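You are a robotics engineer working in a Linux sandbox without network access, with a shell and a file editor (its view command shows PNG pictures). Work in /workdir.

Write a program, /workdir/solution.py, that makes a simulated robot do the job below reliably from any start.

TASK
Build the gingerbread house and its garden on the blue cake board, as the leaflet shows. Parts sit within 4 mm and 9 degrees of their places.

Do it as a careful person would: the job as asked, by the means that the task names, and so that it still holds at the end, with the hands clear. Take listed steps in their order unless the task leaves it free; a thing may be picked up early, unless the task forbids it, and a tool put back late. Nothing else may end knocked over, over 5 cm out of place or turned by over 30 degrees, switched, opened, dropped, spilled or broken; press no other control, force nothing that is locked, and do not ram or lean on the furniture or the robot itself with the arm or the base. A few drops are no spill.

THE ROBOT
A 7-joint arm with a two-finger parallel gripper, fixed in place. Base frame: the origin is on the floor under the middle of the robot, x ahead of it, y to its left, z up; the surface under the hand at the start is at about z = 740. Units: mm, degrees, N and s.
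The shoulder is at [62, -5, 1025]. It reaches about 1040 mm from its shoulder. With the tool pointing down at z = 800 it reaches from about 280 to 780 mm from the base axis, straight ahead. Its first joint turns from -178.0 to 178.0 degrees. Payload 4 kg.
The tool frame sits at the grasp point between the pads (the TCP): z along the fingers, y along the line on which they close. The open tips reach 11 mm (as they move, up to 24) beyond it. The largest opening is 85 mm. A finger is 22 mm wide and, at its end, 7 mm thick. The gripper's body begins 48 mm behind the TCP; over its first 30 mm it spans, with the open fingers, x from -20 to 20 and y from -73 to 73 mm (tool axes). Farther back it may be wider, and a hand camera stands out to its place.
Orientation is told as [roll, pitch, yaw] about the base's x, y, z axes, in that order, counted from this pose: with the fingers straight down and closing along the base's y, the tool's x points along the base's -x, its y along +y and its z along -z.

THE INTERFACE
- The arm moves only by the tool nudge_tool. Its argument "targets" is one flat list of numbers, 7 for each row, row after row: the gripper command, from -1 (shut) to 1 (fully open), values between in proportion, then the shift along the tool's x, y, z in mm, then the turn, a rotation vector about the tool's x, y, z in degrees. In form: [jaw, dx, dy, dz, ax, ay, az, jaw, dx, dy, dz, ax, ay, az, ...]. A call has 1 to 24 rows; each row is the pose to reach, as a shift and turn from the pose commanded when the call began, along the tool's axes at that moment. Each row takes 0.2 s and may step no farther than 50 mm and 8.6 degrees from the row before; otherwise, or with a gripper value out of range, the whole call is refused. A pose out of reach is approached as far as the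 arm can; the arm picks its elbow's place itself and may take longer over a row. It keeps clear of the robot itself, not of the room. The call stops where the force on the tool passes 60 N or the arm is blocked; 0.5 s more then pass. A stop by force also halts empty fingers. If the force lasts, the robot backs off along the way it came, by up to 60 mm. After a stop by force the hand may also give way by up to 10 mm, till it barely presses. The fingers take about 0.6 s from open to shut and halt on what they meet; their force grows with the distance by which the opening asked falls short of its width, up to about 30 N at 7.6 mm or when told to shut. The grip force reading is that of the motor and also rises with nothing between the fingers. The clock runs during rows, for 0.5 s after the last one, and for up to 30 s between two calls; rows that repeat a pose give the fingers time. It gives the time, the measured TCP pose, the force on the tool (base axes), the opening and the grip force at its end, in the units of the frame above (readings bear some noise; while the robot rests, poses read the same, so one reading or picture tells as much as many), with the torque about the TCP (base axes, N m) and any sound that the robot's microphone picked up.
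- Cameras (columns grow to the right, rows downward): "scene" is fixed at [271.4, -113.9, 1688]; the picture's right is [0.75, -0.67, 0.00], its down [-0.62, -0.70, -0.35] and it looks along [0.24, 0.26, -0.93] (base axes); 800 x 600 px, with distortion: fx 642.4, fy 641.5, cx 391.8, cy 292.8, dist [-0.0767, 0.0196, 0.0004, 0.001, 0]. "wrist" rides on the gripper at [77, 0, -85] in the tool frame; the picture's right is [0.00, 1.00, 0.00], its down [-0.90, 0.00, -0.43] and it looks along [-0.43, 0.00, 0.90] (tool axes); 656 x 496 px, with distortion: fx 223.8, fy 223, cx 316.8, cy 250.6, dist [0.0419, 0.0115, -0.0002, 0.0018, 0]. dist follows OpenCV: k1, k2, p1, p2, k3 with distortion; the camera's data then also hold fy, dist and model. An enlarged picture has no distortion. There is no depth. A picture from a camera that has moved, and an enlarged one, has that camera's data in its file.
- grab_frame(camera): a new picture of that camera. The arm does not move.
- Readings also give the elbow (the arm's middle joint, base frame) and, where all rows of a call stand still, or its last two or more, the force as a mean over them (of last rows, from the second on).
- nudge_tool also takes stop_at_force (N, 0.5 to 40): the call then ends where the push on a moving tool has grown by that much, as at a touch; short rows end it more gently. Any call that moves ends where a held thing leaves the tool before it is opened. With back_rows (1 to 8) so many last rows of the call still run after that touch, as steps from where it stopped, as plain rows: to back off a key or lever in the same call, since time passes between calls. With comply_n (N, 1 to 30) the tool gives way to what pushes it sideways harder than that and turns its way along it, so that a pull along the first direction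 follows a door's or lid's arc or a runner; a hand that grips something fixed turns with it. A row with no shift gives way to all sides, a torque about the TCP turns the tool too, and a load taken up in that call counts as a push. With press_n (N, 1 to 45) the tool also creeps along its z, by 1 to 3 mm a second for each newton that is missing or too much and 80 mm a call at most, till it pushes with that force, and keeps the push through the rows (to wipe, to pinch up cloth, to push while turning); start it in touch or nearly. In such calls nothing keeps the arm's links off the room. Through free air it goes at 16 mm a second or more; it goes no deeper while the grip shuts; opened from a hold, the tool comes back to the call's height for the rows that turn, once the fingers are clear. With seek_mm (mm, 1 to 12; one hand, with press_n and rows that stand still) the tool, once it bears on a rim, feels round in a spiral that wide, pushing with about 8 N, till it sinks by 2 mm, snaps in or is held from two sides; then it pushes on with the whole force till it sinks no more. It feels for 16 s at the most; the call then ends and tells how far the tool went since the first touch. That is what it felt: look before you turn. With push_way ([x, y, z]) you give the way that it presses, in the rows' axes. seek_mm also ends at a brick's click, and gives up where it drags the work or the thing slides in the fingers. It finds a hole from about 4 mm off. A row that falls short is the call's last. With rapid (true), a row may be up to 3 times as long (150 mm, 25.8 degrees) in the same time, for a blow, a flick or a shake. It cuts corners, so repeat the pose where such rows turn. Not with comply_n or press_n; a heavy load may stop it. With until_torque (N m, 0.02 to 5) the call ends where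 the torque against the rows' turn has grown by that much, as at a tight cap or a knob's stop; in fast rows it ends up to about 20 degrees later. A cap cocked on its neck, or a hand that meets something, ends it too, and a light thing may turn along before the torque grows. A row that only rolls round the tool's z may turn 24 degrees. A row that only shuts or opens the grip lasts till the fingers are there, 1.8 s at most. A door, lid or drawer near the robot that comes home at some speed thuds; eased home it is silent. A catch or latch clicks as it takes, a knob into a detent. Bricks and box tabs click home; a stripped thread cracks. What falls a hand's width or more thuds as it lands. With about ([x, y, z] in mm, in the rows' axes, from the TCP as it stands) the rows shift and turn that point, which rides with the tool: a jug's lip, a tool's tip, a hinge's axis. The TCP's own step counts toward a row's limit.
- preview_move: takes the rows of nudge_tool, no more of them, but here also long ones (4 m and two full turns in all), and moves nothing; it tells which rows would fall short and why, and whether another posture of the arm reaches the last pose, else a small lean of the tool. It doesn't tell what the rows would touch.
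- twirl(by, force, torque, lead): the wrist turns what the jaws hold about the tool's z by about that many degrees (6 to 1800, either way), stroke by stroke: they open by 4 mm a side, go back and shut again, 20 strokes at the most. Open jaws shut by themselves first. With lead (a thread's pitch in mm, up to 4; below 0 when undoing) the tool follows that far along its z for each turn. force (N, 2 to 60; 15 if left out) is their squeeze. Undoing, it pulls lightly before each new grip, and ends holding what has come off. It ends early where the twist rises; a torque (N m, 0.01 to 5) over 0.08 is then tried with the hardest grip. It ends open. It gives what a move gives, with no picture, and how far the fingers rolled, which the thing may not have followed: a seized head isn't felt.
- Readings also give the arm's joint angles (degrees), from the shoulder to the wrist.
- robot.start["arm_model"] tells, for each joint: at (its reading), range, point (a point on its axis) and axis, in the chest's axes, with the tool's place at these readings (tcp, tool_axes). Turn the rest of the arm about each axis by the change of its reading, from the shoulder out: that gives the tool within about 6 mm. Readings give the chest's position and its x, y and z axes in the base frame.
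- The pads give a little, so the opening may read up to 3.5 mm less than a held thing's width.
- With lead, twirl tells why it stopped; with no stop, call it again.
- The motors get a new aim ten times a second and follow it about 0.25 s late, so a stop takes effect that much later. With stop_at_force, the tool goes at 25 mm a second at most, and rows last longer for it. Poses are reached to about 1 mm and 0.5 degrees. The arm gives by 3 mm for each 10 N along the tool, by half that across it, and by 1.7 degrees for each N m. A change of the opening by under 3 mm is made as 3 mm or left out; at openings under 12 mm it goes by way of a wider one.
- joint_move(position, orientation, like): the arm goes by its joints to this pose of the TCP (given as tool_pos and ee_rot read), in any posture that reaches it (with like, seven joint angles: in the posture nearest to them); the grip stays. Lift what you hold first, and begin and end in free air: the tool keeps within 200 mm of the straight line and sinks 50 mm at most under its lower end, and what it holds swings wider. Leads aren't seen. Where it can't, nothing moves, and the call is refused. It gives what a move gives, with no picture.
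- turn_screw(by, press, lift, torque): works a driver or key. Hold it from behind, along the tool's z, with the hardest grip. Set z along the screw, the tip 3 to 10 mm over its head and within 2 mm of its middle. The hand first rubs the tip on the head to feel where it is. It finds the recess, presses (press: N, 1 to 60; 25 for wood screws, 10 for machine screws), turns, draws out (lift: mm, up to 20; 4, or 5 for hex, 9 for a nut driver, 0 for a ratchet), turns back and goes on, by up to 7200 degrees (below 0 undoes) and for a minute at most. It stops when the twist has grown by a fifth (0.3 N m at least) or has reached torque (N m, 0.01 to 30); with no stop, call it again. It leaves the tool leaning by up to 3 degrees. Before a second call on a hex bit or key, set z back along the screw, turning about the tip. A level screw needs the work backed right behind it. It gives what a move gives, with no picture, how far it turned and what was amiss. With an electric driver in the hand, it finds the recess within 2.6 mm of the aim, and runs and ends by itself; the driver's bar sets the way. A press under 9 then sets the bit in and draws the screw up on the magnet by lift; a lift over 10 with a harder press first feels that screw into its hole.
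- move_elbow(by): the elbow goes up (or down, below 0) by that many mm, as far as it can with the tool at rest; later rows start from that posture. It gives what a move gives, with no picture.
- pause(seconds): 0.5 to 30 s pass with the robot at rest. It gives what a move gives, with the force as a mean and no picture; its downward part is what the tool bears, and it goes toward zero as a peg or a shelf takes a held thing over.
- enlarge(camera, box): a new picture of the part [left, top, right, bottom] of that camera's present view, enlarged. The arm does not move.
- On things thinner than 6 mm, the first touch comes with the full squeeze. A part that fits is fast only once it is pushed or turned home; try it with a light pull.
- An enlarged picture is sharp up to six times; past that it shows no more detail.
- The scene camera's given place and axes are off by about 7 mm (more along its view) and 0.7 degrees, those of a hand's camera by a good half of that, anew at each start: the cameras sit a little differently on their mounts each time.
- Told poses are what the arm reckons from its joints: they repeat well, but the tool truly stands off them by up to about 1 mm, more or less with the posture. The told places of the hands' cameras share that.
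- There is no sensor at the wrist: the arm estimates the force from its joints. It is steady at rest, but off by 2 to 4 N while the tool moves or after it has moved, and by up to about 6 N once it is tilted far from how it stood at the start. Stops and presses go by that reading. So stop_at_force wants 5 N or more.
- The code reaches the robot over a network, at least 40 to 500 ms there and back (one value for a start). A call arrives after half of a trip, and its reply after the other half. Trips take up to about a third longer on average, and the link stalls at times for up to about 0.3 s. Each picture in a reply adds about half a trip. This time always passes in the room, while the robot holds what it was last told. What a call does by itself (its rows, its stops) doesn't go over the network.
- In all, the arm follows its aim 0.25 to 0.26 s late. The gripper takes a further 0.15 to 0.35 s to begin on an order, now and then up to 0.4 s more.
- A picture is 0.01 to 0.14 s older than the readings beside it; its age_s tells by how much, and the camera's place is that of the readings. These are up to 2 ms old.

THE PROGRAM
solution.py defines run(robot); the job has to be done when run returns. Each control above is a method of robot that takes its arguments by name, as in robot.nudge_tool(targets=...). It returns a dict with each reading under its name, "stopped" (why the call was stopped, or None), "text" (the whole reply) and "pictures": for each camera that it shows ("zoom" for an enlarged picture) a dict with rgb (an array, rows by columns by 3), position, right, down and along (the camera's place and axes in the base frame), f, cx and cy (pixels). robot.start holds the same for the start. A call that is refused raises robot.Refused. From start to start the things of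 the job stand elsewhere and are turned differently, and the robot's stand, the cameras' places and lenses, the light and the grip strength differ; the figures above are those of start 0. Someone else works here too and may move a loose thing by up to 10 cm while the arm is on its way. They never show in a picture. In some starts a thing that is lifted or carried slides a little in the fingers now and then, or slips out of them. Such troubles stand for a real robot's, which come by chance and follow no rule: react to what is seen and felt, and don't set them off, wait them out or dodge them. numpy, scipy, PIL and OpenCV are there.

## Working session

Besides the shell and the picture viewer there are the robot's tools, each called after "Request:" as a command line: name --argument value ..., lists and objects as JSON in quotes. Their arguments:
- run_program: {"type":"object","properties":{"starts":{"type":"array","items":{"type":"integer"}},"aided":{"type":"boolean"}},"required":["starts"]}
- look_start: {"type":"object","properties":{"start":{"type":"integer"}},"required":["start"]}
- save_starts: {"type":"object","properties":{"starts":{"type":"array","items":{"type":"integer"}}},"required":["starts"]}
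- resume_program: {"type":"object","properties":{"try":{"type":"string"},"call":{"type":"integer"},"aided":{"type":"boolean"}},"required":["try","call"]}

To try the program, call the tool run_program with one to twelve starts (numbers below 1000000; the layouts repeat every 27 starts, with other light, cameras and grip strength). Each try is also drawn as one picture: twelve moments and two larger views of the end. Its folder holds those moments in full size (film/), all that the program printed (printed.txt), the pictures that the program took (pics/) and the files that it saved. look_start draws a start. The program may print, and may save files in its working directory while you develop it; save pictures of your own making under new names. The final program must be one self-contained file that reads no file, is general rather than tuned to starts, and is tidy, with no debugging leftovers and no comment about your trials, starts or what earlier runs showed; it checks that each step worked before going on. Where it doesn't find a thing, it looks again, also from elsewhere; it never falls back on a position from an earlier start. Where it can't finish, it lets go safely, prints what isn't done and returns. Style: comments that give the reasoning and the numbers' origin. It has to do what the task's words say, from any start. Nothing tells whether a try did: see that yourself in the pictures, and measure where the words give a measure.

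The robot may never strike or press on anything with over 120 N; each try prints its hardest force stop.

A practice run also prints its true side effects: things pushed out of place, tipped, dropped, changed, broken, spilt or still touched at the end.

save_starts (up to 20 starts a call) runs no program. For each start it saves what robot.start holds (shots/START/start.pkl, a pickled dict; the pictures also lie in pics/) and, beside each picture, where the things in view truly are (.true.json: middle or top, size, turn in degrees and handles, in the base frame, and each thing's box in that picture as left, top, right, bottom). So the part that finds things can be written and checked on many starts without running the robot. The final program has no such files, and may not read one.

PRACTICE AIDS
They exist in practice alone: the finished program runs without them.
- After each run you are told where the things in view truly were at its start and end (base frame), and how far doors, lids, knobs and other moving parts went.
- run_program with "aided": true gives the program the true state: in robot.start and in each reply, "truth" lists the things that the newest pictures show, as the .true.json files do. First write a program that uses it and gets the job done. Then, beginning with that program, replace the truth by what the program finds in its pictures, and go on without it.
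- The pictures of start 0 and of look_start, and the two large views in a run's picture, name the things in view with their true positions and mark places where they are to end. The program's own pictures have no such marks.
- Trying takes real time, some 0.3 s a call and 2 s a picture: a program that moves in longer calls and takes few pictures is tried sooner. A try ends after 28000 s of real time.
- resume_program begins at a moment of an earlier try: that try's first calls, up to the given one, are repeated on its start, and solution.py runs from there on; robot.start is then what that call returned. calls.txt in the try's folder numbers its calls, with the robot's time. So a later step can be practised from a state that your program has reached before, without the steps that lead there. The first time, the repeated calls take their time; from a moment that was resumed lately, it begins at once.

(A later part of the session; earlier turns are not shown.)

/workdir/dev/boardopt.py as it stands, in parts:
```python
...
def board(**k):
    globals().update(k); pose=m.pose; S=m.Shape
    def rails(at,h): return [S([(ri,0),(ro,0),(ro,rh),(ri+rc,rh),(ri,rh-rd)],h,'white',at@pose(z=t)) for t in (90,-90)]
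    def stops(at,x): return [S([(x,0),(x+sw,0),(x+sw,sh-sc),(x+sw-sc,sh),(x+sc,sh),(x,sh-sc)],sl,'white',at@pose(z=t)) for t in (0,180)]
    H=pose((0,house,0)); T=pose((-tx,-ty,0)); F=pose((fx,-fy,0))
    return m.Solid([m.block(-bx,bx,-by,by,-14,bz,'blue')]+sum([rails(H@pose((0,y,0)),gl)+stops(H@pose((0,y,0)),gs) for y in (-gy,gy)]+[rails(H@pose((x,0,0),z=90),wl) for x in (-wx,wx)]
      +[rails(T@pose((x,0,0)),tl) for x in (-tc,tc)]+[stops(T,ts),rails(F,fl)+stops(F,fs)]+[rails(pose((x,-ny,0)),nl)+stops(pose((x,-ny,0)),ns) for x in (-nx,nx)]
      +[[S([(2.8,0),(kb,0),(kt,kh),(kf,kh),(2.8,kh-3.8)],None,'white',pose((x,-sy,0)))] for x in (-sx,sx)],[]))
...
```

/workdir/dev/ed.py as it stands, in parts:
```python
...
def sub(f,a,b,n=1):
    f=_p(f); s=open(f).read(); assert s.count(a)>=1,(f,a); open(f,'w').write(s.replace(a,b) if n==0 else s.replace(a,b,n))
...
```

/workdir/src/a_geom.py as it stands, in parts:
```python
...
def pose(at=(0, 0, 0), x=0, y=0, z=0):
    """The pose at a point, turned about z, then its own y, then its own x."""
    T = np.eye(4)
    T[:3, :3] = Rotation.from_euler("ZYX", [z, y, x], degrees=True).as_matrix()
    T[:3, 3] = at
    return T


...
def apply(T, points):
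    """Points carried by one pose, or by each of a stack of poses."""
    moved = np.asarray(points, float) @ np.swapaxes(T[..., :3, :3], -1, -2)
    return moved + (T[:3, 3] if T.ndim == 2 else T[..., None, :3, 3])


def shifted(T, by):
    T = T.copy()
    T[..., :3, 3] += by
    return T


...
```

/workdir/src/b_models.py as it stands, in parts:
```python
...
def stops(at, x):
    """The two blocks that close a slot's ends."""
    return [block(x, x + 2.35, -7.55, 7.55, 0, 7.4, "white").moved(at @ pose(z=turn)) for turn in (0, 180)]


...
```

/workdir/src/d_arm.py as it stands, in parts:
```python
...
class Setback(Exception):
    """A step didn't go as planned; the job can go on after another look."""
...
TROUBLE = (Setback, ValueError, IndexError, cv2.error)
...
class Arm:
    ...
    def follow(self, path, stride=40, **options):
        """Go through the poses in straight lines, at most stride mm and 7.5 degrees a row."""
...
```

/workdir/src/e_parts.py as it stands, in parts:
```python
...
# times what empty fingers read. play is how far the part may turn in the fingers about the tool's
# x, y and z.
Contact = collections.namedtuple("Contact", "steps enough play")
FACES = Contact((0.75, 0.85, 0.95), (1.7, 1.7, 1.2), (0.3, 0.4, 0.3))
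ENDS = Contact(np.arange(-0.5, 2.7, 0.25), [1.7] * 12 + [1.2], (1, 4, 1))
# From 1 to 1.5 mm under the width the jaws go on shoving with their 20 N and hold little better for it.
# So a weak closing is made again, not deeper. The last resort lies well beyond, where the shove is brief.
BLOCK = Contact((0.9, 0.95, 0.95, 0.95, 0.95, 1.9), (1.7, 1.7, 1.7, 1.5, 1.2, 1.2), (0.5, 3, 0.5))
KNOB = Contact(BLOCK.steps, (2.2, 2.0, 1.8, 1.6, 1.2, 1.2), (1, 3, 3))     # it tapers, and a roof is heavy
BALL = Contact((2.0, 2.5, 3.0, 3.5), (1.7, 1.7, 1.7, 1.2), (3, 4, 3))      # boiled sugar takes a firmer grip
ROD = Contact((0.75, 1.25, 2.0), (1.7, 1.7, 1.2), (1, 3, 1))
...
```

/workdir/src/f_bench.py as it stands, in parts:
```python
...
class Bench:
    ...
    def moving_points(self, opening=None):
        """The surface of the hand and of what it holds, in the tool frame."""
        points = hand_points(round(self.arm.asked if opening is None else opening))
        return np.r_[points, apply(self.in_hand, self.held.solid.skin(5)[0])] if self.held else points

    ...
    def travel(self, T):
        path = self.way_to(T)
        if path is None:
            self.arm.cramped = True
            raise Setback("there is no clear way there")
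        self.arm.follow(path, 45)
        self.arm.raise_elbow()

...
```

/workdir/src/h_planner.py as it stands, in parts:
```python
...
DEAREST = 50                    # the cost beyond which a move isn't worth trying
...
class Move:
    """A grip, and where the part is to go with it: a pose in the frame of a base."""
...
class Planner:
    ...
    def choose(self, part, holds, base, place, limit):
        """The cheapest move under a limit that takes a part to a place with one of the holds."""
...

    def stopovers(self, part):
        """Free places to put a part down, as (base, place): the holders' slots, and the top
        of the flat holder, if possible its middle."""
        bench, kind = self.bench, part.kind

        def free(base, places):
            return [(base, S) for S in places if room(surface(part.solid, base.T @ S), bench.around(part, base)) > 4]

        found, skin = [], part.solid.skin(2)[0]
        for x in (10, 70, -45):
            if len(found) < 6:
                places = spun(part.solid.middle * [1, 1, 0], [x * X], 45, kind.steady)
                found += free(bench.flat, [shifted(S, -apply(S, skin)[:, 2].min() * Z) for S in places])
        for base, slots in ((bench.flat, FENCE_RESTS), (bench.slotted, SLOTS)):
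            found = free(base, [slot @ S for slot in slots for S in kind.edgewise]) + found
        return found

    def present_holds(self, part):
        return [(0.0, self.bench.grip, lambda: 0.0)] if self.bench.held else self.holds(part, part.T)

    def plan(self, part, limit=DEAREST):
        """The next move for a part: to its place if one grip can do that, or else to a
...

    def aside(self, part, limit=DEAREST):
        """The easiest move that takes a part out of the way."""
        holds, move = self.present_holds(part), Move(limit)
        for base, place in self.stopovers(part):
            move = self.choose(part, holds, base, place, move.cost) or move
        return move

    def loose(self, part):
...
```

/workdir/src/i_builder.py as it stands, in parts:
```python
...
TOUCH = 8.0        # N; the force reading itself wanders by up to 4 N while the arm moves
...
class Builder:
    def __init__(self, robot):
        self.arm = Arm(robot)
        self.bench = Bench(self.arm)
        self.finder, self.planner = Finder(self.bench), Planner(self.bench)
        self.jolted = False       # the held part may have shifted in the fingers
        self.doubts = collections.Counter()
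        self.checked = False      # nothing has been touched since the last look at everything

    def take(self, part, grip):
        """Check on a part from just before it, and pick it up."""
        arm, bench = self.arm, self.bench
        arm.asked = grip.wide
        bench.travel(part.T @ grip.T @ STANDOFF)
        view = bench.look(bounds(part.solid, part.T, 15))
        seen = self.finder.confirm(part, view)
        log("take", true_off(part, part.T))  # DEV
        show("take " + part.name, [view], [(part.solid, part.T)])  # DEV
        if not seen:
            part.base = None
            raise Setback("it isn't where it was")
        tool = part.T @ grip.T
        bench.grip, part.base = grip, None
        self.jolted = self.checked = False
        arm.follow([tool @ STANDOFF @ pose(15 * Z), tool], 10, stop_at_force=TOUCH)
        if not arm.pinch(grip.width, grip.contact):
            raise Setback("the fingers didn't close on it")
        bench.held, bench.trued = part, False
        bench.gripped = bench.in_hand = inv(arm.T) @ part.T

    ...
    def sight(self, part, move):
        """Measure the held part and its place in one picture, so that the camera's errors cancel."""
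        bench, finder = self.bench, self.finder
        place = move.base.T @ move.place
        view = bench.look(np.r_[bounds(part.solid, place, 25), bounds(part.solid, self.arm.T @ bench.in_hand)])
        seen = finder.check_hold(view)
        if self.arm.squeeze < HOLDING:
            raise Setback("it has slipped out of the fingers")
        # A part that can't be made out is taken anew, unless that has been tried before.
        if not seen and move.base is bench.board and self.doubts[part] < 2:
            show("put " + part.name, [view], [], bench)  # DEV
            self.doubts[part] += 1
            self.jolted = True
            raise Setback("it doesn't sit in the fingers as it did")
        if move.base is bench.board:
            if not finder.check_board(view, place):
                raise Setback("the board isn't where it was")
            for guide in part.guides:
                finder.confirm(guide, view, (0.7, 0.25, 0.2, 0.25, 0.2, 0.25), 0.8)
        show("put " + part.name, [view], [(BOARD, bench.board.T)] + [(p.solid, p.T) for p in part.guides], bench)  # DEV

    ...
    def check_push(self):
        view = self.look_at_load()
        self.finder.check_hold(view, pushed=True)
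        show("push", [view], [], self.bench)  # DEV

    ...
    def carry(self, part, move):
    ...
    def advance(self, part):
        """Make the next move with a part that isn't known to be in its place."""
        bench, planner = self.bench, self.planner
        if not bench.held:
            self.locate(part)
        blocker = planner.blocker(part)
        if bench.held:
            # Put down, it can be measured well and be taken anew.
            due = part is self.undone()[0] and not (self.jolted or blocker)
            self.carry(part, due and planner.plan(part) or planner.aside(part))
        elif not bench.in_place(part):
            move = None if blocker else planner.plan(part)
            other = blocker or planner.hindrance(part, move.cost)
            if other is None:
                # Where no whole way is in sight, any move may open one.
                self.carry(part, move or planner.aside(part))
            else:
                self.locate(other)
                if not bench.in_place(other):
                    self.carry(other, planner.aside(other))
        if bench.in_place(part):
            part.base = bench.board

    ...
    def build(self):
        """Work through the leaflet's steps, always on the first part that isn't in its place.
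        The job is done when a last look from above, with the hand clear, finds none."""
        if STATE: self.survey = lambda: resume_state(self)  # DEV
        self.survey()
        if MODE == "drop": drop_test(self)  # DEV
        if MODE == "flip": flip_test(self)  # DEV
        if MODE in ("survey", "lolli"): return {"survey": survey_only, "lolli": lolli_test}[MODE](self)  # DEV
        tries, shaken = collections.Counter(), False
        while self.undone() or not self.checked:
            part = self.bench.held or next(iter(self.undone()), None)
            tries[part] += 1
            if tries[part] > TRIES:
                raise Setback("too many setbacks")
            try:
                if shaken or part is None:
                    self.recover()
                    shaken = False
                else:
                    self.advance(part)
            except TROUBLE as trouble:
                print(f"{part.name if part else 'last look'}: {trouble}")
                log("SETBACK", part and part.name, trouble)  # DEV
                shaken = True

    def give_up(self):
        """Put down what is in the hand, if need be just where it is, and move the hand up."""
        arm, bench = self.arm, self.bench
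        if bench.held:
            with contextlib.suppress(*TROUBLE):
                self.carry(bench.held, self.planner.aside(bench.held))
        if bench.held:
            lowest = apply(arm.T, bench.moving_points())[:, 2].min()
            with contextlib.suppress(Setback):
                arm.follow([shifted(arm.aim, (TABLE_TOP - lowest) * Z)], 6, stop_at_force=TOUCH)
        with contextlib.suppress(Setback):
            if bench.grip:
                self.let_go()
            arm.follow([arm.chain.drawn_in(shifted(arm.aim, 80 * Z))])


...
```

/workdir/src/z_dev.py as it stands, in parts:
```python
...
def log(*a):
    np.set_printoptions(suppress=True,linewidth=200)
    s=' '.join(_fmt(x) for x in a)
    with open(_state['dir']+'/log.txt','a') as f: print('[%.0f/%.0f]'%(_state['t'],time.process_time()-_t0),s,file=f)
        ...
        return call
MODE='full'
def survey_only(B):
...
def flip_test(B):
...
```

```bash
cd /workdir; cat dev/ed.py; python - <<'E'
import sys; sys.path.insert(0,'dev')
from ed import sub
sub('e_parts.py','''# x, y and z.
Contact = collections.namedtuple("Contact", "steps enough play")
FACES = Contact((0.75, 0.85, 0.95), (1.7, 1.7, 1.2), (0.3, 0.4, 0.3))
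''','''# x, y and z.
Contact = collections.namedtuple("Contact", "steps enough play")
# The first closing on a part may be off by half a millimetre, enough to set off the jaws' 20 N.
# Those that follow a touch are steady, so on gingerbread the first one is only a touch.
FACES = Contact((0.4, 0.75, 0.85, 0.95), (1.7, 1.7, 1.7, 1.2), (0.3, 0.4, 0.3))
''')
sub('e_parts.py','''BLOCK = Contact((0.9, 0.95, 0.95, 0.95, 0.95, 1.9), (1.7, 1.7, 1.7, 1.5, 1.2, 1.2), (0.5, 3, 0.5))
KNOB = Contact(BLOCK.steps, (2.2, 2.0, 1.8, 1.6, 1.2, 1.2), (1, 3, 3))     # it tapers, and a roof is heavy
''','''BLOCK = Contact((0.45, 0.8, 0.9, 0.95, 0.95, 0.95, 1.9), (1.7, 1.7, 1.7, 1.7, 1.5, 1.2, 1.2), (0.5, 3, 0.5))
KNOB = Contact(BLOCK.steps, (2.2, 2.2, 2.0, 1.8, 1.6, 1.2, 1.2), (1, 3, 3))     # it tapers, and a roof is heavy
''')
sub('h_planner.py','''    def stopovers(self, part):
        """Free places to put a part down, as (base, place): the holders' slots, and the top
        of the flat holder, if possible its middle."""''','''    def stopovers(self, part, stances=None):
        """Free places to put a part down, as (base, place): the holders' slots, and the top
        of the flat holder, if possible its middle; there in a steady stance, unless others are given."""''')
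sub('h_planner.py','[x * X], 45, kind.steady)','[x * X], 45, stances or kind.steady)')
sub('h_planner.py','''    def aside(self, part, limit=DEAREST):
        """The easiest move that takes a part out of the way."""
        holds, move = self.present_holds(part), Move(limit)
        for base, place in self.stopovers(part):
            move = self.choose(part, holds, base, place, move.cost) or move
        return move
''','''    def aside(self, part, limit=DEAREST, stances=None):
        """The easiest move that takes a part out of the way."""
        holds, move = self.present_holds(part), Move(limit)
        for base, place in self.stopovers(part, stances):
            move = self.choose(part, holds, base, place, move.cost) or move
        return move

    def anyhow(self, part):
        """For a held part that can't be put down at rest, such as a lollipop held from above:
        it is leant over on its foot as far as the arm allows, and left to topple the rest of the way."""
        moves = (self.aside(part, stances=[pose(y=slant)]) for slant in (65, 55, 40, 20))
        return next(filter(None, moves), None)
''')
sub('i_builder.py','''        self.jolted = False       # the held part may have shifted in the fingers
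''','''        self.jolts = 0            # how often the held part may have been shifted in the fingers
''')
sub('i_builder.py','        self.jolted = self.checked = False\n','        self.jolts, self.checked = 0, False\n')
sub('i_builder.py','''            self.doubts[part] += 1
            self.jolted = True
''','''            self.doubts[part] += 1
            self.jolts += 1
''')
sub('i_builder.py','''            self.jolted = True
            raise Setback("it has missed its socket")''','''            self.jolts += 1
            raise Setback("it has missed its socket")''')
sub('i_builder.py','''                self.jolted = True
                self.check_push()''','''                self.jolts += 1
                self.check_push()''')
sub('i_builder.py','''            # Put down, it can be measured well and be taken anew.
            due = part is self.undone()[0] and not (self.jolted or blocker)
            self.carry(part, due and planner.plan(part) or planner.aside(part))
''','''            # After a jolt it is best put down, to be measured well and taken anew. If its grip doesn't
            # allow that, it is aimed again as it is held; the pads are long enough for two slides of 8 mm.
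            onward = part is self.undone()[0] and not blocker and self.jolts <= 2 and planner.plan(part)
            self.carry(part, not self.jolts and onward or planner.aside(part) or onward or planner.anyhow(part))
''')
sub('i_builder.py','''        """Put down what is in the hand, if need be just where it is, and move the hand up."""
        arm, bench = self.arm, self.bench
        if bench.held:
            with contextlib.suppress(*TROUBLE):
                self.carry(bench.held, self.planner.aside(bench.held))
        if bench.held:
            lowest = apply(arm.T, bench.moving_points())[:, 2].min()
            with contextlib.suppress(Setback):
                arm.follow([shifted(arm.aim, (TABLE_TOP - lowest) * Z)], 6, stop_at_force=TOUCH)
        with contextlib.suppress(Setback):
            if bench.grip:
''','''        """Put down what is in the hand, if need be just as it is held, and move the hand up."""
        arm, bench, planner = self.arm, self.bench, self.planner
        if bench.held:
            with contextlib.suppress(*TROUBLE):
                self.carry(bench.held, planner.aside(bench.held) or planner.anyhow(bench.held))
        with contextlib.suppress(*TROUBLE):
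            if bench.held:
                # The hand may be beyond the table's edge, so it first goes over the flat holder.
                points = apply(arm.T, bench.moving_points())
                down = shifted(arm.T, bench.flat.T[:3, 3] - points[points[:, 2].argmin()])
                bench.travel(shifted(down, 70 * Z))
                with contextlib.suppress(Setback):
                    arm.follow([down], 6, stop_at_force=TOUCH)
            if bench.grip:
''')
sub('i_builder.py','''        if MODE == "flip": flip_test(self)  # DEV
''','''        if MODE == "flip": flip_test(self)  # DEV
        if MODE == "fault": fault_test(self)  # DEV
''')
open('src/z_dev.py','a').write('''
def fault_test(B):
    b,arm,P=B.bench,B.arm,B.planner; red,yellow=b.parts[9:11]; k=int(b.board.T[0,3]+b.board.T[1,3]); rng=np.random.default_rng(k)
    misses={red:1+k%2,yellow:3}; stops={red:0,yellow:k%2}
    probe,take,aim=B.probe,B.take,B.aim
    def missing(p,mv):
        if misses[p]:
            misses[p]-=1; off=apply(pose(z=rng.random()*360),5*X); log('TESTMISS',p.name,off)
            B.aim=lambda p,m,h: shifted(aim(p,m,h),off)
            try: arm.follow([B.aim(p,mv,20)],6); probe(p,mv)
            finally: B.aim=aim
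            print('the miss went unnoticed')
        probe(p,mv)
    def stopping(p,g):
        take(p,g)
        if stops.get(p):
            stops[p]-=1; arm.stopped='test stop'; raise Setback('test stop')
    B.probe,B.take=missing,stopping
    undone=B.undone; B.undone=lambda:[p for p in undone() if p in (red,yellow)]
''')
E
grep -n jolted src/*.py; python build.py; sed -i "s/^MODE='full'/MODE='fault'/" solution.py; grep -n "^MODE" solution.py; python -c "import ast;ast.parse(open('solution.py').read())"
```

```text
def _p(f): return '/workdir/src/'+f+('' if f.endswith('.py') else '.py')
def sub(f,a,b,n=1):
    f=_p(f); s=open(f).read(); assert s.count(a)>=1,(f,a); open(f,'w').write(s.replace(a,b) if n==0 else s.replace(a,b,n))
def cut(f,a,b,new):
    f=_p(f); s=open(f).read(); i=s.index(a); j=s.index(b,i) if b else len(s); open(f,'w').write(s[:i]+new+s[j:])
2573:MODE='fault'
```

Request:
run_program --starts '[2019,2020,2014]' --aided true

```text
start 2019: the program ran to its end; ended at 507 s after 261 calls; force stops 0; side effects: none; picture: runs/097_start2019/film.png
truly, at the start (base frame, mm): blue cake board middle [317.0, 463.0, 754.0], turned -49.0 degrees; gingerbread window gable middle [242.0, 720.0, 803.0], turned -44.0 degrees; gingerbread door gable middle [273.0, 753.0, 803.0], turned -44.0 degrees; gingerbread side piece middle [87.0, 557.0, 781.0], turned -44.0 degrees; gingerbread side piece middle [118.0, 590.0, 781.0], turned -44.0 degrees; gingerbread roof piece middle [492.0, 325.0, 762.0], turned 45.0 degrees; gingerbread roof piece middle [557.0, 390.0, 762.0], turned 45.0 degrees; gingerbread chimney middle [612.0, 446.0, 768.0], turned -45.0 degrees; forked tree half middle [180.0, 655.0, 783.0], turned -44.0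 degrees; pointed tree half middle [211.0, 688.0, 793.0], turned -44.0 degrees; gingerbread figure middle [149.0, 622.0, 783.0], turned -44.0 degrees; red lollipop middle [645.0, 411.0, 784.0], turned -45.0 degrees; yellow lollipop middle [581.0, 479.0, 784.0], turned -45.0 degrees; gingerbread fence middle [418.0, 251.0, 766.0], turned -45.0 degrees; gingerbread fence middle [448.0, 281.0, 766.0], turned -45.0 degrees; flat holder middle [517.0, 350.0, 752.0], turned -45.0 degrees
truly, at the end (base frame, mm): blue cake board middle [317.0, 463.0, 754.0], turned -49.0 degrees; gingerbread window gable middle [242.0, 720.0, 803.0], turned -44.0 degrees; gingerbread door gable middle [273.0, 753.0, 803.0], turned -44.0 degrees; gingerbread side piece middle [87.0, 557.0, 781.0], turned -44.0 degrees; gingerbread side piece middle [118.0, 590.0, 781.0], turned -44.0 degrees; gingerbread roof piece middle [485.0, 319.0, 762.0], turned 45.0 degrees; gingerbread roof piece middle [556.0, 389.0, 762.0], turned 45.0 degrees; gingerbread chimney middle [612.0, 446.0, 768.0], turned -45.0 degrees; forked tree half middle [180.0, 655.0, 783.0], turned -44.0 degrees; pointed tree half middle [211.0, 688.0, 793.0], turned -44.0 degrees; gingerbread figure middle [149.0, 622.0, 783.0], turned -44.0 degrees; red lollipop middle [254.0, 444.0, 788.0], turned 55.0 degrees; yellow lollipop middle [287.0, 408.0, 788.0], turned -171.0 degrees; gingerbread fence middle [418.0, 251.0, 766.0], turned -45.0 degrees; gingerbread fence middle [448.0, 281.0, 766.0], turned -45.0 degrees; peg block middle [537.0, 142.0, 760.0], turned -45.0 degrees
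red lollipop: the arm was stopped: stopped in row 5: the force on the tool changed by as much as was asked; the commanded pose now lies on the row's line, as far along as the tool got
red lollipop: it has missed its socket
red lollipop: it has missed its socket
yellow lollipop: test stop
yellow lollipop: it has missed its socket
yellow lollipop: it has missed its socket
the miss went unnoticed
All parts are in their places.

start 2020: the program ran to its end; ended at 772 s after 332 calls; force stops 0; side effects: none; picture: runs/097_start2020/film.png
truly, at the start (base frame, mm): blue cake board middle [528.0, 169.0, 754.0], turned 5.0 degrees; gingerbread window gable middle [595.0, 398.0, 803.0], turned -90.0 degrees; gingerbread door gable middle [640.0, 399.0, 803.0], turned -90.0 degrees; gingerbread side piece middle [370.0, 396.0, 781.0], turned -90.0 degrees; gingerbread side piece middle [415.0, 397.0, 781.0], turned -90.0 degrees; gingerbread roof piece middle [472.0, -59.0, 762.0], turned -3.0 degrees; gingerbread roof piece middle [564.0, -63.0, 762.0], turned -3.0 degrees; gingerbread chimney middle [642.0, -67.0, 768.0], turned -93.0 degrees; forked tree half middle [505.0, 398.0, 783.0], turned -90.0 degrees; pointed tree half middle [550.0, 398.0, 793.0], turned -90.0 degrees; gingerbread figure middle [460.0, 397.0, 783.0], turned -90.0 degrees; red lollipop middle [639.0, -114.0, 784.0], turned -93.0 degrees; yellow lollipop middle [613.0, 65.0, 765.0], turned 6.0 degrees; gingerbread fence middle [367.0, -54.0, 766.0], turned -93.0 degrees; gingerbread fence middle [409.0, -56.0, 766.0], turned -93.0 degrees; dolly peg middle [400.0, 501.0, 747.0], turned -85.0 degrees
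truly, at the end (base frame, mm): blue cake board middle [528.0, 169.0, 754.0], turned 5.0 degrees; gingerbread window gable middle [595.0, 398.0, 803.0], turned -90.0 degrees; gingerbread door gable middle [640.0, 399.0, 803.0], turned -90.0 degrees; gingerbread side piece middle [370.0, 396.0, 781.0], turned -90.0 degrees; gingerbread side piece middle [415.0, 397.0, 781.0], turned -90.0 degrees; gingerbread roof piece middle [463.0, -57.0, 762.0], turned 177.0 degrees; gingerbread roof piece middle [564.0, -63.0, 762.0], turned -3.0 degrees; forked tree half middle [505.0, 398.0, 783.0], turned -90.0 degrees; pointed tree half middle [550.0, 398.0, 793.0], turned -90.0 degrees; gingerbread figure middle [460.0, 397.0, 783.0], turned -90.0 degrees; red lollipop middle [461.0, 120.0, 766.0], turned 114.0 degrees; yellow lollipop middle [613.0, 65.0, 765.0], turned 6.0 degrees; gingerbread fence middle [367.0, -54.0, 766.0], turned -93.0 degrees; gingerbread fence middle [409.0, -56.0, 766.0], turned -93.0 degrees; peg block middle [380.0, -230.0, 760.0], turned -90.0 degrees; flat holder middle [507.0, -60.0, 752.0], turned -93.0 degrees
red lollipop: it has missed its socket
red lollipop: it has missed its socket
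red lollipop: it isn't where it was
Stopped: too many setbacks. Not in place: red lollipop, yellow lollipop.

start 2014: the program ran to its end; ended at 323 s after 137 calls; force stops 0; side effects: none; picture: runs/097_start2014/film.png
truly, at the start (base frame, mm): blue cake board middle [537.0, 121.0, 754.0], turned -88.0 degrees; gingerbread window gable middle [603.0, 338.0, 803.0], turned -90.0 degrees; gingerbread door gable middle [648.0, 338.0, 803.0], turned -90.0 degrees; gingerbread side piece middle [378.0, 338.0, 781.0], turned -90.0 degrees; gingerbread side piece middle [423.0, 338.0, 781.0], turned -90.0 degrees; gingerbread roof piece middle [496.0, -112.0, 762.0], turned 1.0 degrees; gingerbread roof piece middle [588.0, -110.0, 762.0], turned 1.0 degrees; gingerbread chimney middle [666.0, -109.0, 768.0], turned -89.0 degrees; forked tree half middle [513.0, 338.0, 783.0], turned -90.0 degrees; pointed tree half middle [558.0, 338.0, 793.0], turned -90.0 degrees; gingerbread figure middle [468.0, 338.0, 783.0], turned -90.0 degrees; red lollipop middle [666.0, -157.0, 784.0], turned -89.0 degrees; yellow lollipop middle [667.0, -64.0, 784.0], turned -89.0 degrees; gingerbread fence middle [391.0, -114.0, 766.0], turned -89.0 degrees; gingerbread fence middle [433.0, -113.0, 766.0], turned -89.0 degrees; dolly peg middle [400.0, 451.0, 747.0], turned -85.0 degrees
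truly, at the end (base frame, mm): blue cake board middle [537.0, 121.0, 754.0], turned -88.0 degrees; gingerbread window gable middle [603.0, 338.0, 803.0], turned -90.0 degrees; gingerbread door gable middle [648.0, 338.0, 803.0], turned -90.0 degrees; gingerbread side piece middle [378.0, 338.0, 781.0], turned -90.0 degrees; gingerbread side piece middle [423.0, 338.0, 781.0], turned -90.0 degrees; gingerbread roof piece middle [496.0, -112.0, 762.0], turned 1.0 degrees; gingerbread roof piece middle [588.0, -110.0, 762.0], turned 1.0 degrees; gingerbread chimney middle [666.0, -109.0, 768.0], turned -89.0 degrees; forked tree half middle [513.0, 338.0, 783.0], turned -90.0 degrees; pointed tree half middle [558.0, 338.0, 793.0], turned -90.0 degrees; gingerbread figure middle [468.0, 338.0, 783.0], turned -90.0 degrees; red lollipop middle [480.0, 142.0, 788.0], turned -63.0 degrees; yellow lollipop middle [482.0, 96.0, 788.0], turned -64.0 degrees; gingerbread fence middle [391.0, -114.0, 766.0], turned -89.0 degrees; gingerbread fence middle [433.0, -113.0, 766.0], turned -89.0 degrees; slotted holder middle [513.0, 338.0, 749.0], turned -90.0 degrees
red lollipop: the arm was stopped: stopped in row 6: the force on the tool changed by as much as was asked; the commanded pose now lies on the row's line, as far along as the tool got
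yellow lollipop: the arm was stopped: stopped in row 5: the force on the tool changed by as much as was asked; the commanded pose now lies on the row's line, as far along as the tool got
yellow lollipop: it has missed its socket
yellow lollipop: it has shifted in the fingers
All parts are in their places.
```

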